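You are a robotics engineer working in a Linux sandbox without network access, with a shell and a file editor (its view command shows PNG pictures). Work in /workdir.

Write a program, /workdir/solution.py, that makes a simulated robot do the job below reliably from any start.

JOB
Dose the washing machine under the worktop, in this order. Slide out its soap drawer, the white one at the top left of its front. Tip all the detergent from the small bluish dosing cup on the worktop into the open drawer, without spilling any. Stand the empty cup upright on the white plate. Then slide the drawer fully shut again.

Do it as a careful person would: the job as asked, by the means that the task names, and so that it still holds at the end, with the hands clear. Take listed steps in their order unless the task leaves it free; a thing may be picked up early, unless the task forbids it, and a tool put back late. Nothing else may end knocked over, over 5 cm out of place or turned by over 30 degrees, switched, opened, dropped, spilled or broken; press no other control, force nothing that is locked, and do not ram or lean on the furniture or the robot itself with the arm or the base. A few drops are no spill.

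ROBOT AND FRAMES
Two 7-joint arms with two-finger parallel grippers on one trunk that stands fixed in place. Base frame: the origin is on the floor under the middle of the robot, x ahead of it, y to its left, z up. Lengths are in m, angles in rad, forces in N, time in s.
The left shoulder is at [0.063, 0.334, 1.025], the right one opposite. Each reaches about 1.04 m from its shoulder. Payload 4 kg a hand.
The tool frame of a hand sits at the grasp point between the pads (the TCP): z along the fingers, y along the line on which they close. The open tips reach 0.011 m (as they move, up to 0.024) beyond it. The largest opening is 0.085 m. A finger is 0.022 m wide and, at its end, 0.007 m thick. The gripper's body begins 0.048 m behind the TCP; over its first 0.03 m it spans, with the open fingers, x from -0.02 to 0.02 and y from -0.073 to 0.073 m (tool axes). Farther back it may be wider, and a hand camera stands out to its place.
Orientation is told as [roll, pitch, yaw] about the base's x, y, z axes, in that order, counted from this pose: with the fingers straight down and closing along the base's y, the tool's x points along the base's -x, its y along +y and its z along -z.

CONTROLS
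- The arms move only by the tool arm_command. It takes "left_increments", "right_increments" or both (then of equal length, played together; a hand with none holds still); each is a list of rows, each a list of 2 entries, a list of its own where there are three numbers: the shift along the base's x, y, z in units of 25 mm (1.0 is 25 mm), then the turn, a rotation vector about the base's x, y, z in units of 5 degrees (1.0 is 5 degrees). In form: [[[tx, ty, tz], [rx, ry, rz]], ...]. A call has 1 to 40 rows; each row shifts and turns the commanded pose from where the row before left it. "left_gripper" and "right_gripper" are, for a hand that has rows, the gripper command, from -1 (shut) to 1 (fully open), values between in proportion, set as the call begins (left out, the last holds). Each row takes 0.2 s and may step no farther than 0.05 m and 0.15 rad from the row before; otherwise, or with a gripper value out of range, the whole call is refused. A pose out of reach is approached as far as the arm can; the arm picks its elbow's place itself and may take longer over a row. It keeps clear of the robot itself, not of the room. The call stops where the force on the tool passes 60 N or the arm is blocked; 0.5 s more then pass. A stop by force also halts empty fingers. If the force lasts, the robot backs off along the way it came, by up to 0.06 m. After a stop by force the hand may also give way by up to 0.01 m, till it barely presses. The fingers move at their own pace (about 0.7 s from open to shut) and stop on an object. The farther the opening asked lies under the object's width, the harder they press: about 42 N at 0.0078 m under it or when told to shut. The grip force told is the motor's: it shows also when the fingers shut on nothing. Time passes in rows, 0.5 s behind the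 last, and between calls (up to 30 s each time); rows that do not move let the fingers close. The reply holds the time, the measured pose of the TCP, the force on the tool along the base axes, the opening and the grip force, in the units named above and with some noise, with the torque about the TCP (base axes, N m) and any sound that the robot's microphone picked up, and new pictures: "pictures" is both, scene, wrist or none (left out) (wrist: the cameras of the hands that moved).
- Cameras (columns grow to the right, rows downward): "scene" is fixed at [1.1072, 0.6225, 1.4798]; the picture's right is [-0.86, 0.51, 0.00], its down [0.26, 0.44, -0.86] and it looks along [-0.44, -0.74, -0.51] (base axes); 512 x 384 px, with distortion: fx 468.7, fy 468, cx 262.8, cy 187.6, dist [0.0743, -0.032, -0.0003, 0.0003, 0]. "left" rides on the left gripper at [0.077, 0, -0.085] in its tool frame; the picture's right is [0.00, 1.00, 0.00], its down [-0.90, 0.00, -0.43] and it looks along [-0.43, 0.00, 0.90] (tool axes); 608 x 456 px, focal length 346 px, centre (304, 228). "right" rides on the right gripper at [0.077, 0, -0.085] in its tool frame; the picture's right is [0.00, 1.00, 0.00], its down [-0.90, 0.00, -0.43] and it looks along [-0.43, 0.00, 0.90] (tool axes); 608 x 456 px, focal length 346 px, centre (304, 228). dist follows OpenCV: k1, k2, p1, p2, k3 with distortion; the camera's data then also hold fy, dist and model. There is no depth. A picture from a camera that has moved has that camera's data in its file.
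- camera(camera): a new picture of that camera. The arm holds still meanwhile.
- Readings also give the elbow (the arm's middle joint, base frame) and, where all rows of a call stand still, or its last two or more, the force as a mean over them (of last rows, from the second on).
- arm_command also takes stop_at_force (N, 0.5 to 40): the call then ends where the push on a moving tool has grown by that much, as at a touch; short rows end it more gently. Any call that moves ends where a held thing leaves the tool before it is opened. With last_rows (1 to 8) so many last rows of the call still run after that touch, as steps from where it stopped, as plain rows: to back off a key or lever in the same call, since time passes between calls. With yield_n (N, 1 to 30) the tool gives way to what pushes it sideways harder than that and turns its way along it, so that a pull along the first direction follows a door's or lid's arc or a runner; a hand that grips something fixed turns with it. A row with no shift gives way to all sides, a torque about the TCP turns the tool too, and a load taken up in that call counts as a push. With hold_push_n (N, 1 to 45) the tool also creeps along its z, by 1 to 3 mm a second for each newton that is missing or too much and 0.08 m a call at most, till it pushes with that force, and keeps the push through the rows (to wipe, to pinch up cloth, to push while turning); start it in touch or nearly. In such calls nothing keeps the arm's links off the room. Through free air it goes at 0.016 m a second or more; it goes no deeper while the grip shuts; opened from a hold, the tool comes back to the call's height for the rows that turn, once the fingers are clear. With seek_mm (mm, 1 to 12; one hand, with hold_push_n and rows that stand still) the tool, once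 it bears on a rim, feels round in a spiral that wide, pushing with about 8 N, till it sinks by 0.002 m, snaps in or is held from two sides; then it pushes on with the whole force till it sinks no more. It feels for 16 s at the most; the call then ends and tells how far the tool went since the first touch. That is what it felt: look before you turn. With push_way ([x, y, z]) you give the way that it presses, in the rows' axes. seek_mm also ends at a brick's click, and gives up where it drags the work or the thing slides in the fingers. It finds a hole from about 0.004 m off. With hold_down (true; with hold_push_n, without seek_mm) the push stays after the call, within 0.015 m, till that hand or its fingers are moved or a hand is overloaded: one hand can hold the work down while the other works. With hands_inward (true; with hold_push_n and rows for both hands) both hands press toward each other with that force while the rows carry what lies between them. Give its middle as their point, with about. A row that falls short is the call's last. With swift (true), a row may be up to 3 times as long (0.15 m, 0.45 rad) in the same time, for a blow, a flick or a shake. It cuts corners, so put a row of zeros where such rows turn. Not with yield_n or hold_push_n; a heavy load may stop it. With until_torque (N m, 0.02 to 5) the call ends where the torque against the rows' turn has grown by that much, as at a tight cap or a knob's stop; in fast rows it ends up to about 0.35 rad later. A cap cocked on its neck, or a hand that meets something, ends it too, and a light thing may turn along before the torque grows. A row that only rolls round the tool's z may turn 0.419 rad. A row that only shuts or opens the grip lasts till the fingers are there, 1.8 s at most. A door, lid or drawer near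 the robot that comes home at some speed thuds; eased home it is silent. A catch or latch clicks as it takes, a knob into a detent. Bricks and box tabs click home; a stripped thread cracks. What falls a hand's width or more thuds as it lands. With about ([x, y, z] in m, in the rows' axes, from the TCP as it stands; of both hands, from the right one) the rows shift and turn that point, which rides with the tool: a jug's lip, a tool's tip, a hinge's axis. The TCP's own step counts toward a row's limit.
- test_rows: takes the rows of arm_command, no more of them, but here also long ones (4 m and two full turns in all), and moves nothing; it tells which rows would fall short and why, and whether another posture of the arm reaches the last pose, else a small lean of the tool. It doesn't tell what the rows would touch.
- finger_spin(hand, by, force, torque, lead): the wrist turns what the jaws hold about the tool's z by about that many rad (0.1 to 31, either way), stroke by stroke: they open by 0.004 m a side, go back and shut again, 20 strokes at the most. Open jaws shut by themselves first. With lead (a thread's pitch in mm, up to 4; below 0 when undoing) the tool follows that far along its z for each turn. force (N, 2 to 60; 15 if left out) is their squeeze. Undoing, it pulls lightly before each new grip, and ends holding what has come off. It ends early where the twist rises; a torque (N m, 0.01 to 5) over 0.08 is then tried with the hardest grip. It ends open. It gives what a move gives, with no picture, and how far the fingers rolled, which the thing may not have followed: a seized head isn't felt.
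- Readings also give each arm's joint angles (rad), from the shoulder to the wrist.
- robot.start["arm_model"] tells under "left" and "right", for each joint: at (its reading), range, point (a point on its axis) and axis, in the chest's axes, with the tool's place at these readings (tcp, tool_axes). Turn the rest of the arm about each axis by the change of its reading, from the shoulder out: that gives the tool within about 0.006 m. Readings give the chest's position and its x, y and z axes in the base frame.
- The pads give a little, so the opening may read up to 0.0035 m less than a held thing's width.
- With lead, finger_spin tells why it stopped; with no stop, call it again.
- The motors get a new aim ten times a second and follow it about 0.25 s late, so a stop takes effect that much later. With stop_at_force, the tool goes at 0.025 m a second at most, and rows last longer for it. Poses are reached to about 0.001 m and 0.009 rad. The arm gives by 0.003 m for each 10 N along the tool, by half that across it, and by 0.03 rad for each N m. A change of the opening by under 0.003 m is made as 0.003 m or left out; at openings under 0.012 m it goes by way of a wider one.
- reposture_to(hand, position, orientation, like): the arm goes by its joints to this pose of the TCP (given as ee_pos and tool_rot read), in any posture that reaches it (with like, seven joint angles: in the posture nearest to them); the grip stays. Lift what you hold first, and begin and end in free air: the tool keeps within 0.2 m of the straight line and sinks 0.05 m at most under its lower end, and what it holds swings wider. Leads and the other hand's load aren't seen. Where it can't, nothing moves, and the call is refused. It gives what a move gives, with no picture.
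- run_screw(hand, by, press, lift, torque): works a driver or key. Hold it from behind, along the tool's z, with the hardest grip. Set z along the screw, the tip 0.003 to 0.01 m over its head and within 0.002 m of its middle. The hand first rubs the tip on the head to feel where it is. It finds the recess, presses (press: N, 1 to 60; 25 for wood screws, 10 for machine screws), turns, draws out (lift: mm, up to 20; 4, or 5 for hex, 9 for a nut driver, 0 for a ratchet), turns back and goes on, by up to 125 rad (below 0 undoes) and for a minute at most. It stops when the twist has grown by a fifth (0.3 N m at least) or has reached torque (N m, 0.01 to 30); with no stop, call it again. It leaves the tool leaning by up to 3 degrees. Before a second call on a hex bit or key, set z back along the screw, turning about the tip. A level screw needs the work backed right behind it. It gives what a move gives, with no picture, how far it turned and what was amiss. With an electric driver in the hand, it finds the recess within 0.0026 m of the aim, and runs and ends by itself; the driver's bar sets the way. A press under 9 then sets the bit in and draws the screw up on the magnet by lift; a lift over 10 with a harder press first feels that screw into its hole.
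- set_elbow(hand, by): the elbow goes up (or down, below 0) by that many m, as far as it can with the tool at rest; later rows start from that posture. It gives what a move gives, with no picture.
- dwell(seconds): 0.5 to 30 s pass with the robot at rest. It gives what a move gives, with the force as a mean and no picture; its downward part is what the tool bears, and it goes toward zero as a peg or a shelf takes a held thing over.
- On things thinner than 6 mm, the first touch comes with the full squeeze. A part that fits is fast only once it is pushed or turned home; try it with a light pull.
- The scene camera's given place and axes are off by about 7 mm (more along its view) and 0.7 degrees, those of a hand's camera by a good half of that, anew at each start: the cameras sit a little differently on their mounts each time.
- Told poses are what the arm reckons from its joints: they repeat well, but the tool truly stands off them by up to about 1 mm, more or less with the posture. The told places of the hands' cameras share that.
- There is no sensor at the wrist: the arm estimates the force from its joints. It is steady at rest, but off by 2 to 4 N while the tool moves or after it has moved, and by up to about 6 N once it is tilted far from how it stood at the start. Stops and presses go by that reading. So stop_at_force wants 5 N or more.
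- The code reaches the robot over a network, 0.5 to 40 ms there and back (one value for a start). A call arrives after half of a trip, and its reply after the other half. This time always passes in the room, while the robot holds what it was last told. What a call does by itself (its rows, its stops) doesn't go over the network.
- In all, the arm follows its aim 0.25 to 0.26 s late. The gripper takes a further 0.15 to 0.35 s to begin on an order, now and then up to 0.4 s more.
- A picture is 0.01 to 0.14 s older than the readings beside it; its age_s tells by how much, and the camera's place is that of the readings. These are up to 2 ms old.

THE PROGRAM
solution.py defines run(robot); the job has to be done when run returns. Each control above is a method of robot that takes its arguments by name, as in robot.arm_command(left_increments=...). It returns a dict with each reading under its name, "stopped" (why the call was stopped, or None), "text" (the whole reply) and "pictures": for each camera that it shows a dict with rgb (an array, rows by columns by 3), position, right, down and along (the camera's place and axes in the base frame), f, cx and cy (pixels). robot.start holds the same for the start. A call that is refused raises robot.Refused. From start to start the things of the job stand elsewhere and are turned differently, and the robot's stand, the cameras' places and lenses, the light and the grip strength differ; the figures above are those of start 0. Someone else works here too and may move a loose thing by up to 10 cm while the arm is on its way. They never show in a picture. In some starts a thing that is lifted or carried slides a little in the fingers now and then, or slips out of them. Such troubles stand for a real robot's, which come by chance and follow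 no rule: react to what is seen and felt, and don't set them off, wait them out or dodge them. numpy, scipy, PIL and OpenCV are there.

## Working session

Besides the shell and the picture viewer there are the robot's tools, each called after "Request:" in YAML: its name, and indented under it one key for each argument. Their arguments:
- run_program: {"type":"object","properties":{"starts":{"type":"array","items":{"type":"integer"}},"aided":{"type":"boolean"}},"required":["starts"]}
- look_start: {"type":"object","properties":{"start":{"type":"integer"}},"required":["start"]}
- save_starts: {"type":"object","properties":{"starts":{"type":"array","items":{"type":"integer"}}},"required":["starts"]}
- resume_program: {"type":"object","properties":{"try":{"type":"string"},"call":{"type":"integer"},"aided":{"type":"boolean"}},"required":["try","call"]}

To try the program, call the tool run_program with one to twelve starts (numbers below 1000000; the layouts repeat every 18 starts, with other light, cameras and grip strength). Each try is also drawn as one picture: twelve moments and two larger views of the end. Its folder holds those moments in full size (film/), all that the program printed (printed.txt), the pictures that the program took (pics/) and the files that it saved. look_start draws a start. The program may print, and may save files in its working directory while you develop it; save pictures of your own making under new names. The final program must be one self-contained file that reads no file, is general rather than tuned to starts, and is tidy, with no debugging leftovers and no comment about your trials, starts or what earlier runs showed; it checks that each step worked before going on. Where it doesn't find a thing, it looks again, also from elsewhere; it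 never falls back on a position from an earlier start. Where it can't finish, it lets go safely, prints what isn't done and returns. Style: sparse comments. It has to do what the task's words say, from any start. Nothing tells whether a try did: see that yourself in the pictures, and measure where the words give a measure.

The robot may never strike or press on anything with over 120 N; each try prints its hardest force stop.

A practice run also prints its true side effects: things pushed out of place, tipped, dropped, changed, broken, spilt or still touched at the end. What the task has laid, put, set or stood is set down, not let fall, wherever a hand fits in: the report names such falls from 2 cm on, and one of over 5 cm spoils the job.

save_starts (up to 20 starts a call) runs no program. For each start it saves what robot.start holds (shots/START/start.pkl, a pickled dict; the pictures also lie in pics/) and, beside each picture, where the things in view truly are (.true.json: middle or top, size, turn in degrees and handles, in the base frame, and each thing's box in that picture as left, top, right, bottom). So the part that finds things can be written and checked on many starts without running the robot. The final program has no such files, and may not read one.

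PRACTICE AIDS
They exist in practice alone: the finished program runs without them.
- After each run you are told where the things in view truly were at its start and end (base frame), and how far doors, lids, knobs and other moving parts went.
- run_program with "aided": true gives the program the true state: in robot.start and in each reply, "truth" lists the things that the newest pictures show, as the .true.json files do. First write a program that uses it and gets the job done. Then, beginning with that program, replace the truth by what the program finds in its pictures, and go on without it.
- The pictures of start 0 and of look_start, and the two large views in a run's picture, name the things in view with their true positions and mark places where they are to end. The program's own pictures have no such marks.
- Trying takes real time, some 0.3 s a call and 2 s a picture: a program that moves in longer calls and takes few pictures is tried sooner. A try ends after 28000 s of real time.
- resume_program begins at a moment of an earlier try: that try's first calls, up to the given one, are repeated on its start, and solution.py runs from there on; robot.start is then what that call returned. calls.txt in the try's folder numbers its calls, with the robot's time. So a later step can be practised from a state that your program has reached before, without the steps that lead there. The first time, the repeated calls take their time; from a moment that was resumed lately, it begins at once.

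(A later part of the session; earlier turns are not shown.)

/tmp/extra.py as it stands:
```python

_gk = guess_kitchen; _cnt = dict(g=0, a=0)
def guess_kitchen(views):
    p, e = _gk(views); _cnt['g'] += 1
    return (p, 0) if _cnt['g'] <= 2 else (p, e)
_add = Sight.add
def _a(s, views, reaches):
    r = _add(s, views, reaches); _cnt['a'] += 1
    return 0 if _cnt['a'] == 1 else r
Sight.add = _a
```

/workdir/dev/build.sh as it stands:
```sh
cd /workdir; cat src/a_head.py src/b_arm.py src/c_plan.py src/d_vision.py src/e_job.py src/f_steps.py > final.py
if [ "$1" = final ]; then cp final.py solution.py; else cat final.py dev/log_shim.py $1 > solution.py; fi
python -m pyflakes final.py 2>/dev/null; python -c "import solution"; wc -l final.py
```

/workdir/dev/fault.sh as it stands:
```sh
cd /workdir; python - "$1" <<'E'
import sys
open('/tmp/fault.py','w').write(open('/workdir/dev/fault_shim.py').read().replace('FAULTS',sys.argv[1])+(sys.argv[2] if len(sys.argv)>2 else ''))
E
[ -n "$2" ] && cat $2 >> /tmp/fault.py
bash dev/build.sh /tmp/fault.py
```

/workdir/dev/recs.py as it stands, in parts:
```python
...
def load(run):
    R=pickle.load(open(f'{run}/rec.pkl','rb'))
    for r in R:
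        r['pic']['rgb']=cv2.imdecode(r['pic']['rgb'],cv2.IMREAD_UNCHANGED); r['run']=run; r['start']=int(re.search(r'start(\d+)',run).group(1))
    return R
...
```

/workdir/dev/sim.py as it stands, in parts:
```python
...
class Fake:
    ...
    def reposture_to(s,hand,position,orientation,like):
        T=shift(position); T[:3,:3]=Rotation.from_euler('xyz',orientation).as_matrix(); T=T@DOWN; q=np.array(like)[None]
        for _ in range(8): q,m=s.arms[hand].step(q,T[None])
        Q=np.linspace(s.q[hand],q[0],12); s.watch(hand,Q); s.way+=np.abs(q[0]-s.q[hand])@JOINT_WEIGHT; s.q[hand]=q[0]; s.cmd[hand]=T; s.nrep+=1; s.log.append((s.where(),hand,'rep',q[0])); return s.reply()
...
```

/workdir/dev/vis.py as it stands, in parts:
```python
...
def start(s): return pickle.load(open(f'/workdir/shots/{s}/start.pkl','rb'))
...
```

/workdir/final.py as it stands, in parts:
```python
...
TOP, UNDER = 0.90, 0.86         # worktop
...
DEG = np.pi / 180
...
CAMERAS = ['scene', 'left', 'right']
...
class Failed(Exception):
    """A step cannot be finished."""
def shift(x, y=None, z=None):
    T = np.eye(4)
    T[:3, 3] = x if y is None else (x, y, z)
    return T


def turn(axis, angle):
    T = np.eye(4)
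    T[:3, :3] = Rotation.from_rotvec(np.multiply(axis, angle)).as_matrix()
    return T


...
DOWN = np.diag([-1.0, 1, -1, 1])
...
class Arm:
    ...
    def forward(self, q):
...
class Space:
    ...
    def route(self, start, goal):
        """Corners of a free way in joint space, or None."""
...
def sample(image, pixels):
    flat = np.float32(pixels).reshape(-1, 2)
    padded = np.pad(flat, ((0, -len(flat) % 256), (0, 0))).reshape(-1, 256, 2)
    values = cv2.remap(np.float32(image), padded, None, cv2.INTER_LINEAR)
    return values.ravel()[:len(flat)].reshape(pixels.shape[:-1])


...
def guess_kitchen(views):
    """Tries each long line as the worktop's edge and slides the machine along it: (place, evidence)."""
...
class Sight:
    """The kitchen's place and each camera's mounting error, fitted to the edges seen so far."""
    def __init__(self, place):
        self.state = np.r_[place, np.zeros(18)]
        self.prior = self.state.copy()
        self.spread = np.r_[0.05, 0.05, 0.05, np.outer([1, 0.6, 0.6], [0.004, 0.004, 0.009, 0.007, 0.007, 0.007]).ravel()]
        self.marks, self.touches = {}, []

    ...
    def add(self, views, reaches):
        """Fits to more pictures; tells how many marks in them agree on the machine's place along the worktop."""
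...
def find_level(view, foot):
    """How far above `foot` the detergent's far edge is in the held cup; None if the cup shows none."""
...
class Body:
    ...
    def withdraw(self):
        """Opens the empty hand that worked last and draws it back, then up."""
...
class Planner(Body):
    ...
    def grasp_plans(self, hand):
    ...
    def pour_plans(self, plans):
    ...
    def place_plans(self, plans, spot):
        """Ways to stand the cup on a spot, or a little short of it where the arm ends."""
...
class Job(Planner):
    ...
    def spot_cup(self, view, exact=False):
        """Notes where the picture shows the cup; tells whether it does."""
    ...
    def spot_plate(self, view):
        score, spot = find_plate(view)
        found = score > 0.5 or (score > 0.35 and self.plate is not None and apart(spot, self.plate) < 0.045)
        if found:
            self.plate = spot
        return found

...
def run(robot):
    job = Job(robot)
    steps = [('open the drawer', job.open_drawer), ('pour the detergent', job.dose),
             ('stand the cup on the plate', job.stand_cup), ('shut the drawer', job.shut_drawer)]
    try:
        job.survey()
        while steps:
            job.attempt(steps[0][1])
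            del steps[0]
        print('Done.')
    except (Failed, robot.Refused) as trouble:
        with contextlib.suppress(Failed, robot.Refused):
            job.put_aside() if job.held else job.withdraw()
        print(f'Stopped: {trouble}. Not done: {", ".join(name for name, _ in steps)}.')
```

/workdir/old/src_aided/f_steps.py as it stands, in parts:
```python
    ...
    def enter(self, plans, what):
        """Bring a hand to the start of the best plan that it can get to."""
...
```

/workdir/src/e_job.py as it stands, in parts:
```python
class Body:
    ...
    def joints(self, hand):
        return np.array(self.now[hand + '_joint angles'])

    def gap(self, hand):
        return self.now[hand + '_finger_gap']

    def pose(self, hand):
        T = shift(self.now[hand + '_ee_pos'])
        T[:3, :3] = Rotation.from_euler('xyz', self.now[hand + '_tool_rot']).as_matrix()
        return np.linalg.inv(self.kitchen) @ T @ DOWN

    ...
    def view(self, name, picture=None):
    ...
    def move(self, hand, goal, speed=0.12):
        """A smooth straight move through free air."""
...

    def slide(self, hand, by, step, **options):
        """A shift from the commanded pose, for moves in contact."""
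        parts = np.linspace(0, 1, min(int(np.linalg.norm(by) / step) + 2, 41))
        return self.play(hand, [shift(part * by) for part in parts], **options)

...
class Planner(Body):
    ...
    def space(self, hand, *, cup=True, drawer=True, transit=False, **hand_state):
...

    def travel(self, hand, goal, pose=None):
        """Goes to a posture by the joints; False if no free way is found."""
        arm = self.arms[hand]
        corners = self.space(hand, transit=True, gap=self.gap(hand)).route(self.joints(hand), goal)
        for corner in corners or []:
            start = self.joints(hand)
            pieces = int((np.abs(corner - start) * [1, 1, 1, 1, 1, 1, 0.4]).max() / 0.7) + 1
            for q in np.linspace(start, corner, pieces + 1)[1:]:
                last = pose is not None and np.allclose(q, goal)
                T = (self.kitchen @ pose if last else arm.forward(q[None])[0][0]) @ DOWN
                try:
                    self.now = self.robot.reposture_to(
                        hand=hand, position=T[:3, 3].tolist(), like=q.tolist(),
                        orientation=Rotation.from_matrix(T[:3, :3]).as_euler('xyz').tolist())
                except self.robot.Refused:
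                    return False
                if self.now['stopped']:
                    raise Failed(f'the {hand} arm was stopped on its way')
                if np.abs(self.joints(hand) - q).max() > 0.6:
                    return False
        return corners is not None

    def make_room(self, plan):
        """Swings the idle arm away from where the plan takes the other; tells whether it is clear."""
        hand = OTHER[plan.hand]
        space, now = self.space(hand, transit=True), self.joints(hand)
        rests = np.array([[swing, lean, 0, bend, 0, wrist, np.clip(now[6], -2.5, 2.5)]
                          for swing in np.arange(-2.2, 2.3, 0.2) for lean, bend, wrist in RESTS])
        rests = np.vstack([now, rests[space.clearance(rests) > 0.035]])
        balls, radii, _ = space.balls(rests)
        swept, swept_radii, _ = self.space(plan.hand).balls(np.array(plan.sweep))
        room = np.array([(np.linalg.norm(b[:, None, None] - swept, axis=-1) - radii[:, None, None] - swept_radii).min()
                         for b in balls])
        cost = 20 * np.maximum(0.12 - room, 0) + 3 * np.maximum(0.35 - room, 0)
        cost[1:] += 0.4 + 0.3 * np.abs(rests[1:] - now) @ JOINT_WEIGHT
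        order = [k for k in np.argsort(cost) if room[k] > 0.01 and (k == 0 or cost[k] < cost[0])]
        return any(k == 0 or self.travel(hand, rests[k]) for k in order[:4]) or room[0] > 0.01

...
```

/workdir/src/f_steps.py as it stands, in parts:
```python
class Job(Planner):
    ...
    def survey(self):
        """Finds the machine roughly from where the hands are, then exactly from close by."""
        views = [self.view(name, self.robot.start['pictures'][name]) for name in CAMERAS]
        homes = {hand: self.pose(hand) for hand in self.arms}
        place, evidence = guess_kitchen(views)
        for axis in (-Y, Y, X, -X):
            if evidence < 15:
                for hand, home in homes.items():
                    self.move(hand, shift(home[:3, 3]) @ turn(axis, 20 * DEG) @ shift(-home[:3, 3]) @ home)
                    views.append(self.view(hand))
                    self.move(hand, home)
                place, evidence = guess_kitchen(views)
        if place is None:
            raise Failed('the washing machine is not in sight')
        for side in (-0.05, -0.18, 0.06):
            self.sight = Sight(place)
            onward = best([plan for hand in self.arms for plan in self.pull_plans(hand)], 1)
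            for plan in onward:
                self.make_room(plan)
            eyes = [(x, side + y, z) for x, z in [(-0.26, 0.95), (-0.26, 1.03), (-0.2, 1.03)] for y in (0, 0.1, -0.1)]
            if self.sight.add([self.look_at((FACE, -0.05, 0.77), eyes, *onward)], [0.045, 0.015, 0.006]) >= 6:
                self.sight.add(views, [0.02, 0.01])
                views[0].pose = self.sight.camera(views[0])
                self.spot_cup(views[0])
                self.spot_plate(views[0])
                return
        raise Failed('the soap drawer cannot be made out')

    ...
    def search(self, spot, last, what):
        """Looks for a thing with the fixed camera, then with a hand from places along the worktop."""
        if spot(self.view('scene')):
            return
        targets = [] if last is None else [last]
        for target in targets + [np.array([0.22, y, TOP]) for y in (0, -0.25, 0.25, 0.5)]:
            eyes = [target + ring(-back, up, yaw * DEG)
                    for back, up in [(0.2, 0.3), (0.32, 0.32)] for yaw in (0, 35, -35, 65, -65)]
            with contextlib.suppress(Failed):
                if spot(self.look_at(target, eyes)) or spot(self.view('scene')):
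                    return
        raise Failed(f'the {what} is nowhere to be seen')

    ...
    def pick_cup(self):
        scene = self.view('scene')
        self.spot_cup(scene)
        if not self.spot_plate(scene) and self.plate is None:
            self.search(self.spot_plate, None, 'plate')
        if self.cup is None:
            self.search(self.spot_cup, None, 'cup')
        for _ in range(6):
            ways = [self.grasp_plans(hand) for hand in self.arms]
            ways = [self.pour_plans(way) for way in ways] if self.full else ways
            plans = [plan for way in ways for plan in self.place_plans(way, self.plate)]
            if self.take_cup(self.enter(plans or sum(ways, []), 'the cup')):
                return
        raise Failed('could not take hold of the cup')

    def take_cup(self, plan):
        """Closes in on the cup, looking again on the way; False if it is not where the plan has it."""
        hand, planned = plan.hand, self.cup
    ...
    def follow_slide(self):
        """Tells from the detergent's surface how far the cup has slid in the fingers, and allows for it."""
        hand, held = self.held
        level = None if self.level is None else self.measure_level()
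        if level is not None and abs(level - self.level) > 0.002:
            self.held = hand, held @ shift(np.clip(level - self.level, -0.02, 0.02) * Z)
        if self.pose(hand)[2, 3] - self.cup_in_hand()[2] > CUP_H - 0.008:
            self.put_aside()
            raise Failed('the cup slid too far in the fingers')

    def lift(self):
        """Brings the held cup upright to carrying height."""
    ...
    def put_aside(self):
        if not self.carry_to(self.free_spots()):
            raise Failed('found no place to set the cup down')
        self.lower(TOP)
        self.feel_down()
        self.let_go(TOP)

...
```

```bash
cd /workdir && for s in 0 1 6; do echo == $s; cat runs/014_start$s/log.txt | cut -c1-260; done; grep -n "" runs/014_start13/log.txt | grep -v " rep " | sed -E 's/ F \[[^]]*\]//; s/ q \[[^]]*\]//; s/ +/ /g' | cut -c1-110 | sed -n '20,140p'
```

```text
== 0
   # guess_kitchen [ 0.6221 -0.0453 -0.79  ] 96.7067
1 survey arm l t 2.4 p [0.3623 0.0978 1.1804] F [-1.5  1.   2. ] gap 0.0851 0.1 q [ 0.74 -0.02 -0.12  1.51  0.26  1.42  2.27] 
2 survey picture left
3 survey arm l t 4.4 p [0.3624 0.098  1.1824] F [-0.1  0.4  1.2] gap 0.0851 0.0 q [ 0.62  0.17 -0.04  1.23  0.01  1.74  2.48] 
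4 survey arm r t 6.3 p [ 0.4083 -0.2122  1.1168] F [ 1.1 -1.3 -1.4] gap 0.0851 0.0 q [-0.36 -0.12 -0.69  1.77  0.04  1.13  2.79] 
5 survey picture right
6 survey arm r t 8.3 p [ 0.4078 -0.2117  1.1161] F [ 0.7 -2.2  0.6] gap 0.0851 0.0 q [-0.27  0.19 -0.74  1.48  0.13  1.52  2.68] 
   # guess_kitchen [ 0.6231 -0.047  -0.77  ] 228.4824
7 survey arm l t 11.5 p [0.363  0.0976 1.1802] F [-1.4 -0.7  1.3] gap 0.0851 0.2 q [ 0.44  0.4  -0.13  0.98 -0.15  2.05  2.52] 
8 survey picture left
9 survey arm l t 13.5 p [0.3622 0.0976 1.181 ] F [-1.4  0.6  0.5] gap 0.0851 0.0 q [ 0.53  0.18 -0.16  1.23  0.02  1.74  2.46] 
10 survey arm r t 15.7 p [ 0.3964 -0.2054  1.1274] F [-1.2 -1.5 -1.4] gap 0.0851 0.1 q [-0.24  0.23 -0.74  1.4   0.12  1.64  2.65]  the right upper arm leant on something, up to 74 N hardest press of base, trunk or arm so far: 73 N stops so far: 1 stopped in r
11 withdraw arm r t 16.4 p [ 0.3965 -0.2053  1.1274] F [-1.5 -1.4 -1.6] gap 0.0851 0.1 q [-0.24  0.23 -0.74  1.4   0.12  1.64  2.65]  hardest press of base, trunk or arm so far: 73 N stops so far: 1
12 withdraw arm r t 18.8 p [ 0.4053 -0.1984  1.1386] F [ 0.1 -1.  -1.3] gap 0.0851 0.0 q [-0.2   0.23 -0.74  1.36  0.14  1.66  2.62]  the right upper arm leant on something, up to 79 N hardest press of base, trunk or arm so far: 77 N stops so far: 2 stopped in
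13 withdraw arm r t 22.3 p [ 0.4026 -0.1988  1.2123] F [-0.3 -0.6 -2.5] gap 0.0851 0.1 q [-0.15  0.25 -0.74  1.1   0.16  1.89  2.6 ]  the right upper arm leant on something, up to 25 N hardest press of base, trunk or arm so far: 77 N stops so far: 2
== 1
   # guess_kitchen [ 0.6506 -0.0106 -0.78  ] 107.6405
1 survey arm l t 2.5 p [0.3554 0.1227 1.1529] F [-1.3 -1.3 -0.4] gap 0.0851 0.0 q [ 0.7  -0.08 -0.12  1.65  0.25  1.33  2.3 ] 
2 survey picture left
3 survey arm l t 4.5 p [0.3553 0.1228 1.153 ] F [ 0.5 -1.1 -0.7] gap 0.0851 0.1 q [ 0.6   0.11 -0.02  1.4   0.    1.63  2.53] 
4 survey arm r t 6.4 p [ 0.4012 -0.2248  1.1691] F [0.  1.1 1.2] gap 0.0851 0.0 q [-0.55 -0.18 -0.75  1.63 -0.05  1.3   2.93] 
5 survey picture right
6 survey arm r t 8.4 p [ 0.4025 -0.2236  1.1695] F [-0.5 -0.4 -0.5] gap 0.0851 0.0 q [-0.4   0.19 -0.88  1.32  0.15  1.7   2.68] 
   # guess_kitchen [ 0.6506 -0.0106 -0.78  ] 242.7355
7 survey arm l t 11.7 p [0.3559 0.1229 1.1524] F [ 1.5  0.7 -0.4] gap 0.0851 0.0 q [ 0.48  0.33  0.01  1.17 -0.18  1.94  2.64] 
8 survey picture left
9 survey arm l t 13.7 p [0.3544 0.1226 1.1528] F [ 0.4  1.7 -0.3] gap 0.0851 0.1 q [ 0.58  0.11 -0.03  1.4   0.    1.63  2.52] 
10 survey arm r t 15.7 p [ 0.3893 -0.2167  1.1792] F [-0.1 -0.8 -0.7] gap 0.0851 0.0 q [-0.39  0.21 -0.93  1.28  0.16  1.78  2.63]  the right upper arm leant on something, up to 71 N hardest press of base, trunk or arm so far: 67 N stops so far: 1 stopped in r
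11 withdraw arm r t 16.4 p [ 0.3893 -0.2168  1.1791] F [-0.1 -0.8 -0.8] gap 0.0851 0.0 q [-0.39  0.21 -0.93  1.28  0.16  1.78  2.63]  hardest press of base, trunk or arm so far: 67 N stops so far: 1
12 withdraw arm r t 18.6 p [ 0.393  -0.2064  1.1889] F [ 0.1  0.3 -0.8] gap 0.0851 0.1 q [-0.34  0.22 -0.93  1.25  0.18  1.78  2.59]  the right upper arm leant on something, up to 75 N hardest press of base, trunk or arm so far: 73 N stops so far: 2 stopped in
13 withdraw arm r t 22.9 p [ 0.3789 -0.1983  1.2587] F [ 1.6  0.4 -0.2] gap 0.0851 0.1 q [-0.24  0.22 -0.93  1.    0.22  2.    2.54]  the right upper arm leant on something, up to 65 N hardest press of base, trunk or arm so far: 73 N stops so far: 3 stopped in
== 6
   # guess_kitchen [ 0.4564 -0.5262 -1.54  ] 139.6185
1 survey arm l t 2.5 p [ 0.3738 -0.0417  1.2247] F [ 0.4  1.  -1.6] gap 0.0851 0.1 q [1.16 0.3  0.16 0.98 0.25 1.67 2.18] 
2 survey picture left
3 survey arm l t 4.5 p [ 0.3748 -0.0418  1.2235] F [ 0.9  0.6 -2.2] gap 0.0851 0.0 q [ 0.91  0.51  0.12  0.6  -0.07  2.04  2.31] 
4 survey arm r t 6.3 p [ 0.3181 -0.332   1.2239] F [-0.4  0.1  0.6] gap 0.0851 0.1 q [ 1.36 -0.5   0.57  1.58  0.47  1.77  2.47]  the right forearm leant on something, up to 15 N stops so far: 1 stopped in row 7 (right hand): the arm was blocked (forearm 
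5 withdraw arm r t 7.0 p [ 0.318  -0.332   1.2238] F [-0.4  0.   0.6] gap 0.0851 0.1 q [ 1.36 -0.5   0.57  1.58  0.47  1.77  2.47]  the right forearm leant on something, up to 10 N stops so far: 1
6 withdraw arm r t 9.2 p [ 0.3049 -0.325   1.2219] F [0.  0.6 0. ] gap 0.0851 0.0 q [ 1.42 -0.52  0.54  1.6   0.49  1.82  2.4 ]  the right forearm leant on something, up to 68 N hardest press of base, trunk or arm so far: 67 N stops so far: 2 stopped in row 5 
7 withdraw arm r t 12.7 p [ 0.3043 -0.3246  1.2918] F [-0.1  0.7 -0.8] gap 0.0851 0.1 q [ 1.44 -0.43  0.56  1.31  0.48  2.    2.5 ]  hardest press of base, trunk or arm so far: 67 N stops so far: 2
25: # marks 23
26: # find_detergent 0.4093 [0.2067 0.0338 0.9 ]
27: # find_plate 0.8333 [0.1946 0.3168 0.905 ]
28:20 open_drawer arm r t 36.6 p [-0.1822 -0.0635 0.8674] gap 0.05 0.1 
30:22 open_drawer picture right
31: # marks 4
32:23 open_drawer arm r t 41.5 p [-0.072 0. 0.7728] gap 0.0413 0.1 
33:24 open_drawer arm r t 42.8 p [-0.035 0.0001 0.7538] gap 0.0413 0.0 
34:25 open_drawer arm r t 44.1 p [-0.0127 0.0001 0.7533] gap 0.0413 0.1 
35:26 open_drawer arm r t 48.0 p [0.0014 0.0001 0.7533] gap 0.0413 0.0 stopped in row 17 (right hand): the for
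36: # touchfit [-0.6 -0.4 -0.1]
37:27 open_drawer arm r t 48.9 p [-0.0012 -0.0007 0.755 ] gap 0.0413 0.1 
38:28 open_drawer arm r t 50.2 p [-0.0012 -0.0006 0.7546] gap 0.0235 22.3 
39:29 open_drawer arm r t 51.4 p [-0.0216 -0.0006 0.7546] gap 0.0235 21.8 
40:30 open_drawer arm r t 53.3 p [-0.0716 -0.0005 0.7547] gap 0.0235 22.0 
41:31 open_drawer arm r t 55.2 p [-0.1269 -0.0005 0.7547] gap 0.0235 21.8 
42:32 open_drawer arm r t 57.2 p [-0.1812 -0.0005 0.7547] gap 0.0235 21.5 
43:33 open_drawer arm r t 58.3 p [-0.1811 0.0004 0.7546] gap 0.0432 0.1 
44:34 open_drawer arm r t 59.6 p [-0.2131 0.0003 0.7545] gap 0.0432 0.1 
45:35 open_drawer arm r t 61.5 p [-0.2132 0.0009 0.8542] gap 0.0432 0.0 
46:36 pick_cup picture scene
47: # find_detergent 0.413 [0.2064 0.0339 0.9 ]
48: # find_plate 0.8333 [0.194 0.315 0.905]
49: # FAULT cup (0.1, 0.0, 5)
56:43 take_cup picture left
57: # find_detergent 0 None
58: # find_glass 0.0575 [0.3182 0.035 0.9 ]
59: # find_glass 0.7718 [0.2117 0.0424 0.9 ]
60:44 take_cup arm l t 80.3 p [0.2624 0.1106 1.01 ] gap 0.0853 0.1 
64:48 pick_cup arm r t 93.0 p [-0.53 0.114 1.1272] gap 0.0853 0.1 
67:51 take_cup picture right
68: # find_detergent 0.5648 [0.2063 0.0367 0.9 ]
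69: # find_glass 0.8333 [0.208 0.0366 0.9 ]
70:52 take_cup arm r t 100.0 p [0.1575 0.0368 0.9762] gap 0.0853 0.1 
71:53 take_cup picture right
72: # find_detergent 0.5714 [0.2062 0.036 0.9 ]
73: # find_glass 0.8333 [0.2065 0.0366 0.9 ]
74:54 take_cup arm r t 102.2 p [0.2021 0.0362 0.9352] gap 0.0853 0.1 
75:55 take_cup picture right
76: # find_detergent 0.5475 [0.2117 0.0366 0.9 ]
77: # find_glass 0.8017 [0.2074 0.0357 0.9 ]
78:56 take_cup arm r t 104.1 p [0.2029 0.0362 0.9356] gap 0.0532 22.0 
79:57 measure_level picture right
80: # find_level 0.028
81:58 lift arm r t 106.3 p [0.2022 0.0366 0.9806] gap 0.0532 21.8 
82:59 measure_level picture right
83: # find_level 0.028
84:60 carry_to_drawer arm r t 111.9 p [-0.0707 0.0393 0.9802] gap 0.0532 21.9 
85:61 measure_level picture right
86: # find_level 0.028
87:62 pour arm r t 115.1 p [-0.0861 0.0027 0.8782] gap 0.0532 21.8 
88:63 pour arm r t 123.6 p [-0.0864 -0.0002 0.881 ] gap 0.0532 21.9 
89:64 pour arm r t 129.1 p [-0.0771 0.024 0.8981] gap 0.0532 21.4 
90:65 pour dwe r t 134.6 p [-0.0771 0.024 0.8984] gap 0.0532 22.2 
91:66 pour arm r t 142.0 p [-0.085 0.0032 0.8779] gap 0.0532 21.2 
92:67 pour arm r t 144.1 p [-0.0704 0.0406 0.9801] gap 0.0532 21.7 
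93:68 dose picture scene
94: # find_plate 0.0 [ 0.1386 -0.282 0.905 ]
95: # FAULT plate (-0.07, -0.07, 9)
96:69 carry_to arm r t 149.3 p [0.1207 0.2456 0.9804] gap 0.0532 22.5 
97:70 measure_level picture right
98: # find_level None
99:71 carry_to arm r t 150.3 p [0.1202 0.244 0.9804] gap 0.0532 22.2 
100:72 plate_stays picture right
101: # find_plate 0.7405 [0.1898 0.3144 0.905 ]
102:73 carry_to arm r t 152.9 p [0.1859 0.315 0.98 ] gap 0.0532 21.9 
103:74 plate_stays picture right
104: # find_plate 0.6962 [0.197 0.312 0.905]
105:75 lower arm r t 154.1 p [0.1857 0.3149 0.9625] gap 0.0532 21.7 
106:76 plate_stays picture right
107: # find_plate 0.7303 [0.191 0.315 0.905]
108:77 touch arm r t 159.9 p [0.1858 0.3148 0.9413] gap 0.0532 21.9 stopped in row 26 (right hand): the force 
109:78 touch arm r t 162.0 p [0.1858 0.3147 0.9412] gap 0.0532 22.2 stopped in row 8 (right hand): the force o
110:79 plate_stays picture right
111: # find_plate 0.7217 [0.191 0.315 0.905]
112:80 let_go arm r t 163.2 p [0.1858 0.3147 0.9411] gap 0.0848 0.0 
113:81 let_go arm r t 166.2 p [0.1004 0.3149 1.0158] gap 0.0848 0.1 
114:82 check_stands picture right
115: # find_plate 0.8025 [0.197 0.315 0.905]
116: # find_glass 0.7405 [0.1926 0.3146 0.905 ]
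117:83 check_stands arm r t 167.7 p [0.101 0.3154 1.0661] gap 0.0848 0.0 
118:84 shut_drawer arm r t 171.3 p [0.1009 0.3153 1.066 ] gap 0.0 18.1 
122:88 shut_drawer arm r t 181.0 p [-0.2158 -0.0003 0.8028] gap 0.0 17.4 
123:89 shut_drawer arm r t 188.7 p [-0.0131 0.0002 0.8026] gap 0.0 18.1 
124:90 touch arm r t 193.2 p [0.0004 0.0008 0.803 ] gap 0.0 17.8 heard: click stopped in row 20 (right hand): 
125:91 touch arm r t 194.9 p [0.0004 0.0009 0.803 ] gap 0.0 18.0 stopped in row 6 (right hand): the force on t
126:92 shut_drawer arm r t 197.4 p [-0.1185 0.0003 0.8031] gap 0.0 18.1 
```

```bash
cd /workdir && grep -l "leant" runs/*/log.txt runs/*/calls.txt 2>/dev/null; echo ---; grep -h "leant" runs/0{08,09,10,11,12,13}*/log.txt | cut -c1-260; python - <<'E'
import pickle,numpy as np
s=pickle.load(open('/workdir/shots/0/start.pkl','rb'))
print(np.array(s['arm_model']['right']['range']))
for k in range(18):
    s=pickle.load(open(f'/workdir/shots/{k}/start.pkl','rb')); print(k,s['left_joint angles'][6],s['right_joint angles'][6],end=' | ')
E
ls runs | sed 's/_.*//' | sort | uniq -c | tail -8
```

```text
runs/014_start0/log.txt
runs/014_start1/log.txt
runs/014_start6/log.txt
---
[[-3.05433  3.05433]
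 [-2.19911  2.19911]
 [-3.05433  3.05433]
 [ 0.03491  2.53073]
 [-3.05433  3.05433]
 [-2.04204  2.04204]
 [-3.05433  3.05433]]
0 2.487 2.686 | 1 2.531 2.693 | 2 -2.508 2.271 | 3 2.943 2.489 | 4 2.478 2.56 | 5 2.635 2.571 | 6 2.311 2.649 | 7 2.566 2.744 | 8 2.635 2.587 | 9 2.517 -2.616 | 10 2.505 2.628 | 11 2.512 2.627 | 12 -2.583 2.442 | 13 2.505 2.613 | 14 2.494 2.644 | 15 -2.927 2.3 | 16 2.313 -2.564 | 17 2.541 2.634 |       1 007
      6 008
     12 009
      2 010
      2 011
      8 012
      6 013
      4 014
```

```bash
cd /workdir && python - <<'E'
def sub(f,a,b):
    s=open(f).read(); assert s.count(a)==1,(f,a,s.count(a)); open(f,'w').write(s.replace(a,b))
f='src/e_job.py'
s=open(f).read()
i=s.index('    def travel(self'); j=s.index('    def make_room(self')
s=s[:i]+'''    def travel(self, hand, goal, pose=None):
        """Goes to a posture by the joints; False if no free way is found."""
        corners = self.space(hand, transit=True, gap=self.gap(hand)).route(self.joints(hand), goal)
        for corner in corners or []:
            start = self.joints(hand)
            pieces = int((np.abs(corner - start) * [1, 1, 1, 1, 1, 1, 0.4]).max() / 0.7) + 1
            for q in np.linspace(start, corner, pieces + 1)[1:]:
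                if not self.swing(hand, q, pose if np.allclose(q, goal) else None):
                    return False
        return corners is not None

'''+s[j:]
open(f,'w').write(s)
sub(f,'''    def slide(self, hand''','''    def swing(self, hand, q, pose=None):
        """One move by the joints; tells whether the arm took the posture."""
        T = (self.arms[hand].forward(q[None])[0][0] if pose is None else self.kitchen @ pose) @ DOWN
        try:
            self.now = self.robot.reposture_to(
                hand=hand, position=T[:3, 3].tolist(), like=q.tolist(),
                orientation=Rotation.from_matrix(T[:3, :3]).as_euler('xyz').tolist())
        except self.robot.Refused:
            return False
        if self.now['stopped']:
            raise Failed(f'the {hand} arm was stopped on its way')
        return np.abs(self.joints(hand) - q).max() < 0.6

    def roll_wrist(self, hand, angle):
        """Turns the last joint alone, so that the camera looks elsewhere while the arm stays put."""
        q = np.r_[self.joints(hand)[:6], angle]
        before, after = self.arms[hand].forward(np.array([self.joints(hand), q]))[0]
        self.swing(hand, q, self.pose(hand) @ np.linalg.inv(before) @ after)

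    def slide(self, hand''')
f='src/f_steps.py'
sub(f,'''        homes = {hand: self.pose(hand) for hand in self.arms}
''','')
sub(f,'''        for axis in (-Y, Y, X, -X):
            if evidence < 15:
                for hand, home in homes.items():
                    self.move(hand, shift(home[:3, 3]) @ turn(axis, 20 * DEG) @ shift(-home[:3, 3]) @ home)
                    views.append(self.view(hand))
                    self.move(hand, home)
''','''        for angle in (1.3, 0, -1.3):
            if evidence < 15:
                for hand in self.arms:
                    self.roll_wrist(hand, angle)
                    views.append(self.view(hand))
''')
E
sed -i "s/_cnt\['g'\] <= 2/_cnt['g'] <= 3/" /tmp/extra.py
bash dev/fault.sh "1:dict(cup=(0.07,0.06,0),plate=(-0.06,0.07,1),left=1), 0:dict(plate_late=(0.05,0.05,1),cup=(0.09,-0.04,5)), 6:dict(cup=(0.25,0.2,4),plate=(0.02,-0.25,9)), 16:dict(cup=(0.2,0.25,5),plate=(0.1,0.25,9))" /tmp/extra.py
```

```text
1299 final.py
```

Request:
run_program:
  starts: [1,0,6,16]

```text
start 1: the program ran to its end; ended at 268 s after 105 calls; force stops 0; side effects: none; picture: runs/015_start1/film.png
truly, at the start (base frame, m): washing machine soap drawer middle [0.723, -0.082, 0.77], slid to 0.0 (shut 0.0, open 0.2); detergent dosing cup middle [0.617, -0.215, 0.93], turned -67.0 degrees; white side plate middle [0.844, -0.276, 0.91], turned -4.0 degrees; washing machine power button middle [0.43, -0.257, 0.76], slid to -0.0 (shut 0.0, open 0.002); washing machine program dial middle [0.532, -0.143, 0.776], turned to -0.0 degrees (shut 0.0, open 315.0); washing machine start button middle [0.356, -0.331, 0.76], slid to -0.0 (shut 0.0, open 0.002)
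truly, at the end (base frame, m): washing machine soap drawer middle [0.723, -0.082, 0.77], slid to -0.0 (shut 0.0, open 0.2); detergent dosing cup middle [0.842, -0.274, 0.935], turned -61.0 degrees; white side plate middle [0.844, -0.276, 0.91], turned -4.0 degrees; washing machine program dial middle [0.532, -0.143, 0.776], turned to -0.0 degrees (shut 0.0, open 315.0); washing machine door middle [0.533, -0.154, 0.442], turned to 0.0 degrees (shut 0.0, open 130.0)
truly, parts that move: washing machine soap drawer slides from 0 (shut) to 200 (open) mm: 0 at the start, 0 to 179.9 on the way, -0 at the end; washing machine power button slides from 0 (shut) to 2 (open) mm: -0 at the start, -0 to -0 on the way, -0 at the end; washing machine program dial turns from 0 (shut) to 315 (open) degrees: -0 at the start, -0 to -0 on the way, -0 at the end; washing machine start button slides from 0 (shut) to 2 (open) mm: -0 at the start, -0 to -0 on the way, -0 at the end; dishwasher start key slides from 0 (shut) to 3 (open) mm: -0 at the start, -0 to -0 on the way, -0 at the end; washing machine door turns from 0 (shut) to 130 (open) degrees: 0 at the start, 0 to 0 on the way, 0 at the end; oven door turns from 0 (shut) to 88 (open) degrees: -0 at the start, -0 to -0 on the way, -0 at the end
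FAULT cup (0.07, 0.06, 0)
FAULT plate (-0.06, 0.07, 1)
FAULT left 1
Trying again: detergent is left in the cup.
Done.

start 0: the program ran to its end; ended at 283 s after 124 calls; force stops 0; side effects: none; picture: runs/015_start0/film.png
truly, at the start (base frame, m): washing machine soap drawer middle [0.687, -0.117, 0.77], slid to 0.0 (shut 0.0, open 0.2); detergent dosing cup middle [0.841, -0.177, 0.93], turned -151.0 degrees; white side plate middle [0.968, -0.006, 0.91], turned -37.0 degrees; washing machine program dial middle [0.497, -0.179, 0.776], turned to -0.0 degrees (shut 0.0, open 315.0); washing machine power button middle [0.395, -0.292, 0.76], slid to -0.0 (shut 0.0, open 0.002); washing machine start button middle [0.32, -0.366, 0.76], slid to -0.0 (shut 0.0, open 0.002)
truly, at the end (base frame, m): washing machine soap drawer middle [0.687, -0.117, 0.77], slid to -0.0 (shut 0.0, open 0.2); detergent dosing cup middle [0.966, -0.008, 0.935], turned -173.0 degrees; white side plate middle [0.968, -0.006, 0.91], turned -37.0 degrees; washing machine program dial middle [0.497, -0.179, 0.776], turned to -0.0 degrees (shut 0.0, open 315.0); dishwasher start key middle [0.564, 0.278, 0.75], slid to -0.0 (shut 0.0, open 0.003); washing machine door middle [0.497, -0.189, 0.442], turned to 0.0 degrees (shut 0.0, open 130.0)
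truly, parts that move: washing machine soap drawer slides from 0 (shut) to 200 (open) mm: 0 at the start, 0 to 179.4 on the way, -0 at the end; washing machine program dial turns from 0 (shut) to 315 (open) degrees: -0 at the start, -0 to -0 on the way, -0 at the end; washing machine power button slides from 0 (shut) to 2 (open) mm: -0 at the start, -0 to -0 on the way, -0 at the end; washing machine start button slides from 0 (shut) to 2 (open) mm: -0 at the start, -0 to -0 on the way, -0 at the end; dishwasher start key slides from 0 (shut) to 3 (open) mm: -0 at the start, -0 to -0 on the way, -0 at the end; washing machine door turns from 0 (shut) to 130 (open) degrees: 0 at the start, 0 to 0 on the way, 0 at the end; oven door turns from 0 (shut) to 88 (open) degrees: -0 at the start, -0 to -0 on the way, -0 at the end
FAULT cup (0.09, -0.04, 5)
FAULT plate_late (0.05, 0.05, 1)
Trying again: cannot reach the middle of the plate.
Done.

start 6: the program ran to its end; ended at 93 s after 42 calls; force stops 0; side effects: none; picture: runs/015_start6/film.png
truly, at the start (base frame, m): washing machine soap drawer middle [0.453, -0.619, 0.77], slid to 0.0 (shut 0.0, open 0.2); detergent dosing cup middle [0.25, -0.855, 0.93], turned -173.0 degrees; white side plate middle [0.703, -0.721, 0.91], turned -141.0 degrees
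truly, at the end (base frame, m): washing machine soap drawer middle [0.453, -0.441, 0.77], slid to 0.1779 (shut 0.0, open 0.2); detergent dosing cup middle [0.25, -0.855, 0.93], turned -173.0 degrees; washing machine soap drawer inside top [0.497, -0.464, 0.741], turned 180.0 degrees; white side plate middle [0.703, -0.721, 0.91], turned -141.0 degrees; dishwasher start key middle [0.645, -0.253, 0.75], slid to -0.0 (shut 0.0, open 0.003); dishwasher programme key middle [0.715, -0.253, 0.75], slid to -0.0 (shut 0.0, open 0.003); washing machine program dial middle [0.275, -0.528, 0.776], turned to -0.0 degrees (shut 0.0, open 315.0)
truly, parts that move: washing machine soap drawer slides from 0 (shut) to 200 (open) mm: 0 at the start, 0 to 177.9 on the way, 177.9 at the end; dishwasher start key slides from 0 (shut) to 3 (open) mm: -0 at the start, -0 to -0 on the way, -0 at the end; dishwasher programme key slides from 0 (shut) to 3 (open) mm: -0 at the start, -0 to -0 on the way, -0 at the end; washing machine program dial turns from 0 (shut) to 315 (open) degrees: -0 at the start, -0 to -0 on the way, -0 at the end; washing machine power button slides from 0 (shut) to 2 (open) mm: -0 at the start, -0 to -0 on the way, -0 at the end; washing machine start button slides from 0 (shut) to 2 (open) mm: -0 at the start, -0 to -0 on the way, -0 at the end; washing machine door turns from 0 (shut) to 130 (open) degrees: 0 at the start, 0 to 0 on the way, 0 at the end
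FAULT cup (0.25, 0.2, 4)
Trying again: found no way to the cup.
Trying again: found no way to the cup.
Trying again: found no way to the cup.
Stopped: found no way to the cup. Not done: pour the detergent, stand the cup on the plate, shut the drawer.

start 16: the program ran to its end; ended at 305 s after 157 calls; force stops 0; side effects: none; picture: runs/015_start16/film.png
truly, at the start (base frame, m): washing machine soap drawer middle [0.453, -0.619, 0.77], slid to 0.0 (shut 0.0, open 0.2); detergent dosing cup middle [0.154, -0.597, 0.93], turned 133.0 degrees; white side plate middle [0.397, -0.613, 0.91], turned -141.0 degrees; washing machine program dial middle [0.275, -0.528, 0.776], turned to -0.0 degrees (shut 0.0, open 315.0)
truly, at the end (base frame, m): washing machine soap drawer middle [0.453, -0.44, 0.77], slid to 0.1789 (shut 0.0, open 0.2); detergent dosing cup middle [0.108, -0.636, 0.93], turned 129.0 degrees; washing machine soap drawer inside top [0.497, -0.463, 0.741], turned 180.0 degrees; white side plate middle [0.397, -0.613, 0.91], turned -141.0 degrees; washing machine program dial middle [0.275, -0.528, 0.776], turned to -0.0 degrees (shut 0.0, open 315.0)
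truly, parts that move: washing machine soap drawer slides from 0 (shut) to 200 (open) mm: 0 at the start, 0 to 178.9 on the way, 178.9 at the end; washing machine program dial turns from 0 (shut) to 315 (open) degrees: -0 at the start, -0 to -0 on the way, -0 at the end; dishwasher start key slides from 0 (shut) to 3 (open) mm: -0 at the start, -0 to -0 on the way, -0 at the end; dishwasher programme key slides from 0 (shut) to 3 (open) mm: -0 at the start, -0 to -0 on the way, -0 at the end; washing machine door turns from 0 (shut) to 130 (open) degrees: 0 at the start, 0 to 0 on the way, 0 at the end
FAULT cup (0.2, 0.25, 5)
FAULT plate (0.1, 0.25, 9)
Trying again: cannot reach the middle of the plate.
Trying again: cannot reach the middle of the plate.
Trying again: cannot reach the middle of the plate.
Stopped: cannot reach the middle of the plate. Not done: stand the cup on the plate, shut the drawer.
```

```bash
cd /workdir && python - <<'E'
def sub(f,a,b):
    s=open(f).read(); assert s.count(a)==1,(f,a,s.count(a)); open(f,'w').write(s.replace(a,b))
f='src/f_steps.py'
sub(f,'''        """Looks for a thing with the fixed camera, then with a hand from places along the worktop."""
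        if spot(self.view('scene')):
            return
''','''        """Looks for a thing where it was last seen, then from places along the worktop."""
''')
sub(f,'''        if self.cup is None:
            self.search(self.spot_cup, None, 'cup')
        for _ in range(6):
            ways = [self.grasp_plans(hand) for hand in self.arms]
            ways = [self.pour_plans(way) for way in ways] if self.full else ways
            plans = [plan for way in ways for plan in self.place_plans(way, self.plate)]
            if self.take_cup(self.enter(plans or sum(ways, []), 'the cup')):
                return
''','''        for _ in range(6):
            grasps = [self.grasp_plans(hand) for hand in self.arms if self.cup is not None]
            pours = [self.pour_plans(plans) for plans in grasps] if self.full else grasps
            places = [self.place_plans(plans, self.plate) for plans in pours]
            plans = sum(places, []) or sum(pours, []) or sum(grasps, [])
            if not plans:
                self.search(self.spot_cup, self.cup, 'cup')
            elif self.take_cup(self.enter(plans, 'the cup')):
                return
''')
sub(f,'''                self.put_aside()
                raise Failed('cannot reach the middle of the plate')
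''','''                self.put_aside()
                self.search(self.spot_plate, aimed, 'plate')
                raise Failed('cannot reach the middle of the plate')
''')
E
bash dev/fault.sh "6:dict(cup=(0.25,0.2,9),plate=(0.02,-0.25,9)), 16:dict(cup=(0.2,0.25,5),plate=(0.1,0.25,9)), 12:dict(cup=(-0.1,0.3,9),plate=(0.0,-0.4,9))"
```

```text
1299 final.py
```

Request:
run_program:
  starts: [6,16,12]

```text
start 6: the program crashed; ended at 56 s after 29 calls; force stops 0; side effects: none; picture: runs/016_start6/film.png
truly, at the start (base frame, m): washing machine soap drawer middle [0.453, -0.619, 0.77], slid to 0.0 (shut 0.0, open 0.2); detergent dosing cup middle [0.25, -0.855, 0.93], turned -173.0 degrees; white side plate middle [0.703, -0.721, 0.91], turned -141.0 degrees
truly, at the end (base frame, m): washing machine soap drawer middle [0.453, -0.441, 0.77], slid to 0.1786 (shut 0.0, open 0.2); detergent dosing cup middle [0.25, -0.855, 0.93], turned -173.0 degrees; washing machine soap drawer inside top [0.497, -0.463, 0.741], turned 180.0 degrees; white side plate middle [0.703, -0.721, 0.91], turned -141.0 degrees; right moth orchid middle [0.856, -0.996, 1.165], turned 180.0 degrees; plant saucer middle [0.885, -1.03, 0.908], turned 180.0 degrees
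truly, parts that move: washing machine soap drawer slides from 0 (shut) to 200 (open) mm: 0 at the start, 0 to 178.6 on the way, 178.6 at the end; washing machine program dial turns from 0 (shut) to 315 (open) degrees: -0 at the start, -0 to -0 on the way, -0 at the end; dishwasher start key slides from 0 (shut) to 3 (open) mm: -0 at the start, -0 to -0 on the way, -0 at the end; dishwasher programme key slides from 0 (shut) to 3 (open) mm: -0 at the start, -0 to -0 on the way, -0 at the end; washing machine power button slides from 0 (shut) to 2 (open) mm: -0 at the start, -0 to -0 on the way, -0 at the end; washing machine door turns from 0 (shut) to 130 (open) degrees: 0 at the start, 0 to 0 on the way, 0 at the end
FAULT cup (0.25, 0.2, 9)
Traceback (most recent call last):
  File "solution.py", line 1349, in run
    try: _run(L)
         ~~~~^^^
  File "solution.py", line 1293, in run
    job.attempt(steps[0][1])
    ~~~~~~~~~~~^^^^^^^^^^^^^
  File "solution.py", line 1278, in attempt
    return step()
  File "solution.py", line 1179, in dose
    self.pour(self.carry_to_drawer())
              ~~~~~~~~~~~~~~~~~~~~^^
  File "solution.py", line 1191, in carry_to_drawer
    self.pick_cup()
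    ~~~~~~~~~~~~~^^
  File "solution.py", line 1096, in pick_cup
    self.search(self.spot_cup, self.cup, 'cup')
    ~~~~~~~~~~~^^^^^^^^^^^^^^^^^^^^^^^^^^^^^^^^
  File "solution.py", line 1048, in search
    if spot(self.look_at(target, eyes)) or spot(self.view('scene')):
       ~~~~^^^^^^^^^^^^^^^^^^^^^^^^^^^^
  File "solution.py", line 1381, in spot_cup
    return super().spot_cup(view, exact)
           ~~~~~~~~~~~~~~~~^^^^^^^^^^^^^
  File "solution.py", line 1026, in spot_cup
    score, spot = (0, None) if near is None else find_glass(view, near, span)
                                                 ~~~~~~~~~~^^^^^^^^^^^^^^^^^^
  File "solution.py", line 1335, in g
    r = f(*a, **k)
  File "solution.py", line 635, in find_glass
    return match_outline(view, cv2.GaussianBlur(view.tint, (0, 0), 1.5), spots_round(near, span, 0.002), outline, 0.03)
  File "solution.py", line 605, in match_outline
    spots = spots[sample(np.ones_like(image), view.pixels(spots)) > 0]
                  ~~~~~~^^^^^^^^^^^^^^^^^^^^^^^^^^^^^^^^^^^^^^^^^
  File "solution.py", line 445, in sample
    values = cv2.remap(np.float32(image), padded, None, cv2.INTER_LINEAR)
cv2.error: OpenCV(4.12.0) /io/opencv/modules/imgproc/src/imgwarp.cpp:1703: error: (-215:Assertion failed) !_map1.empty() in function 'remap'

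start 16: the program ran to its end; ended at 184 s after 86 calls; force stops 0; side effects: none; picture: runs/016_start16/film.png
truly, at the start (base frame, m): washing machine soap drawer middle [0.453, -0.619, 0.77], slid to 0.0 (shut 0.0, open 0.2); detergent dosing cup middle [0.154, -0.597, 0.93], turned 133.0 degrees; white side plate middle [0.397, -0.613, 0.91], turned -141.0 degrees; washing machine program dial middle [0.275, -0.528, 0.776], turned to -0.0 degrees (shut 0.0, open 315.0)
truly, at the end (base frame, m): washing machine soap drawer middle [0.453, -0.619, 0.77], slid to -0.0 (shut 0.0, open 0.2); detergent dosing cup middle [0.402, -0.613, 0.935], turned 178.0 degrees; white side plate middle [0.397, -0.613, 0.91], turned -141.0 degrees; washing machine program dial middle [0.275, -0.528, 0.776], turned to -0.0 degrees (shut 0.0, open 315.0); dishwasher start key middle [0.645, -0.253, 0.75], slid to -0.0 (shut 0.0, open 0.003); washing machine door middle [0.268, -0.535, 0.442], turned to 0.0 degrees (shut 0.0, open 130.0)
truly, parts that move: washing machine soap drawer slides from 0 (shut) to 200 (open) mm: 0 at the start, 0 to 179.1 on the way, -0 at the end; washing machine program dial turns from 0 (shut) to 315 (open) degrees: -0 at the start, -0 to -0 on the way, -0 at the end; dishwasher start key slides from 0 (shut) to 3 (open) mm: -0 at the start, -0 to -0 on the way, -0 at the end; dishwasher programme key slides from 0 (shut) to 3 (open) mm: -0 at the start, -0 to -0 on the way, -0 at the end; washing machine power button slides from 0 (shut) to 2 (open) mm: -0 at the start, -0 to -0 on the way, -0 at the end; washing machine door turns from 0 (shut) to 130 (open) degrees: 0 at the start, 0 to 0 on the way, 0 at the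 end; washing machine start button slides from 0 (shut) to 2 (open) mm: -0 at the start, -0 to -0 on the way, -0 at the end; glass cupboard door turns from 0 (shut) to 86 (open) degrees: 0 at the start, 0 to 0 on the way, 0 at the end
FAULT cup (0.2, 0.25, 5)
FAULT plate (0.1, 0.25, 9)
Done.

start 12: the program ran to its end; ended at 241 s after 117 calls; force stops 0; side effects: none; picture: runs/016_start12/film.png
truly, at the start (base frame, m): washing machine soap drawer middle [0.669, 0.403, 0.77], slid to 0.0 (shut 0.0, open 0.2); detergent dosing cup middle [0.737, 0.272, 0.93], turned -79.0 degrees; white side plate middle [0.684, 0.79, 0.91], turned -150.0 degrees; washing machine start button middle [0.586, -0.033, 0.76], slid to -0.0 (shut 0.0, open 0.002); washing machine power button middle [0.586, 0.072, 0.76], slid to -0.0 (shut 0.0, open 0.002); oven door middle [0.598, -0.391, 1.108], turned to -0.0 degrees (shut 0.0, open 88.0); dishwasher start key middle [0.303, 0.595, 0.75], slid to -0.0 (shut 0.0, open 0.003); washing machine program dial middle [0.578, 0.225, 0.776], turned to -0.0 degrees (shut 0.0, open 315.0)
truly, at the end (base frame, m): washing machine soap drawer middle [0.669, 0.403, 0.77], slid to -0.0 (shut 0.0, open 0.2); detergent dosing cup middle [0.684, 0.789, 0.935], turned -49.0 degrees; white side plate middle [0.684, 0.79, 0.91], turned -150.0 degrees; washing machine program dial middle [0.578, 0.225, 0.776], turned to -0.0 degrees (shut 0.0, open 315.0); washing machine door middle [0.585, 0.218, 0.442], turned to 0.0 degrees (shut 0.0, open 130.0)
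truly, parts that move: washing machine soap drawer slides from 0 (shut) to 200 (open) mm: 0 at the start, 0 to 180 on the way, -0 at the end; washing machine start button slides from 0 (shut) to 2 (open) mm: -0 at the start, -0 to -0 on the way, -0 at the end; washing machine power button slides from 0 (shut) to 2 (open) mm: -0 at the start, -0 to -0 on the way, -0 at the end; oven door turns from 0 (shut) to 88 (open) degrees: -0 at the start, -0 to -0 on the way, -0 at the end; dishwasher start key slides from 0 (shut) to 3 (open) mm: -0 at the start, -0 to -0 on the way, -0 at the end; washing machine program dial turns from 0 (shut) to 315 (open) degrees: -0 at the start, -0 to -0 on the way, -0 at the end; dishwasher programme key slides from 0 (shut) to 3 (open) mm: -0 at the start, -0 to -0 on the way, -0 at the end; washing machine door turns from 0 (shut) to 130 (open) degrees: 0 at the start, 0 to 0 on the way, 0 at the end
FAULT cup (-0.1, 0.3, 9)
FAULT plate (0.0, -0.4, 9)
Trying again: lost sight of the plate.
Done.
```

```bash
cd /workdir && python - <<'E'
def sub(f,a,b):
    s=open(f).read(); assert s.count(a)==1,(f,a,s.count(a)); open(f,'w').write(s.replace(a,b))
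sub('src/d_vision.py',"(0, -len(flat) % 256)","(0, 256 - len(flat) % 256)")
sub('src/d_vision.py','''        self.spread = np.r_[0.05, 0.05, 0.05, np.outer([1, 0.6, 0.6], [0.004, 0.004, 0.009, 0.007, 0.007, 0.007]).ravel()]
''','''        mounts = np.outer([1, 0.6, 0.6], [0.004, 0.004, 0.009, 0.007, 0.007, 0.007])
        self.spread = np.r_[0.05, 0.05, 0.05, mounts.ravel()]
''')
sub('src/a_head.py','''    return points @ np.swapaxes(T[..., :3, :3], -1, -2) + T[..., None, :3, 3] if T.ndim > 2 \\
        else points @ T[:3, :3].T + T[:3, 3]
''','''    offset = T[:, None, :3, 3] if T.ndim > 2 else T[:3, 3]
    return points @ np.swapaxes(T[..., :3, :3], -1, -2) + offset
''')
sub('src/f_steps.py','''    except (Failed, robot.Refused) as trouble:
        with contextlib.suppress(Failed, robot.Refused):
            job.put_aside() if job.held else job.withdraw()
''','''    except (Failed, robot.Refused) as trouble:
        with contextlib.suppress(Failed, robot.Refused):
            if job.held:
                job.put_aside()
            else:
                job.withdraw()
''')
E
bash dev/build.sh; awk 'length>120{print FILENAME": "FNR": "length}' src/*.py
cat > dev/t_fuzz.py <<'E'
import pickle,numpy as np,warnings
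warnings.simplefilter('error')
exec(open('/workdir/final.py').read())
class R: pass
r=R(); r.start=pickle.load(open('/workdir/shots/3/start.pkl','rb')); j=Job(r)
vs=[j.view(n,r.start['pictures'][n]) for n in CAMERAS]; place,ev=guess_kitchen(vs); print(place,ev); j.sight=Sight(place)
rng=np.random.default_rng(0)
for kind in ('real','black','white','noise'):
    vs=[]
    for n in CAMERAS:
        p=dict(r.start['pictures'][n]); a=np.asarray(p['rgb'])
        p['rgb']={'real':a,'black':a*0,'white':a*0+255,'noise':rng.integers(0,255,a.shape).astype(np.uint8)}[kind]
        vs.append(j.view(n,p))
    for blind in (0,1):
        if blind:
            for v in vs: v.clear*=0
        for near in ([0.2,0,TOP],[0.9,2,TOP],[-0.3,0,TOP],None):
            for v in vs:
                j.cup=None if near is None else np.array(near); j.plate=j.cup
                j.spot_cup(v); j.spot_plate(v)
                if near: find_level(v,np.array(near))
        s=Sight(place); print(kind,blind,guess_kitchen(vs)[1],s.add(vs,[0.02,0.01]))
E
python dev/t_fuzz.py
```

```text
1303 final.py
[np.float64(0.5688715185707408), np.float64(0.11569440504630939), np.float64(0.01)] 138.6978645324707Exception ignored in: <_io.FileIO name='/workdir/final.py' mode='rb' closefd=True>
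Traceback (most recent call last):
  File "/workdir/dev/t_fuzz.py", line 3, in <module>
    exec(open('/workdir/final.py').read())
ResourceWarning: unclosed file <_io.TextIOWrapper name='/workdir/final.py' mode='r' encoding='UTF-8'>
Exception ignored in: <_io.FileIO name='/workdir/shots/3/start.pkl' mode='rb' closefd=True>
Traceback (most recent call last):
  File "/workdir/dev/t_fuzz.py", line 5, in <module>
    r=R(); r.start=pickle.load(open('/workdir/shots/3/start.pkl','rb')); j=Job(r)
ResourceWarning: unclosed file <_io.BufferedReader name='/workdir/shots/3/start.pkl'>
Traceback (most recent call last):
  File "/workdir/dev/t_fuzz.py", line 21, in <module>
    if near: find_level(v,np.array(near))
             ~~~~~~~~~~^^^^^^^^^^^^^^^^^^
  File "<string>", line 660, in find_level
RuntimeWarning: divide by zero encountered in log
```

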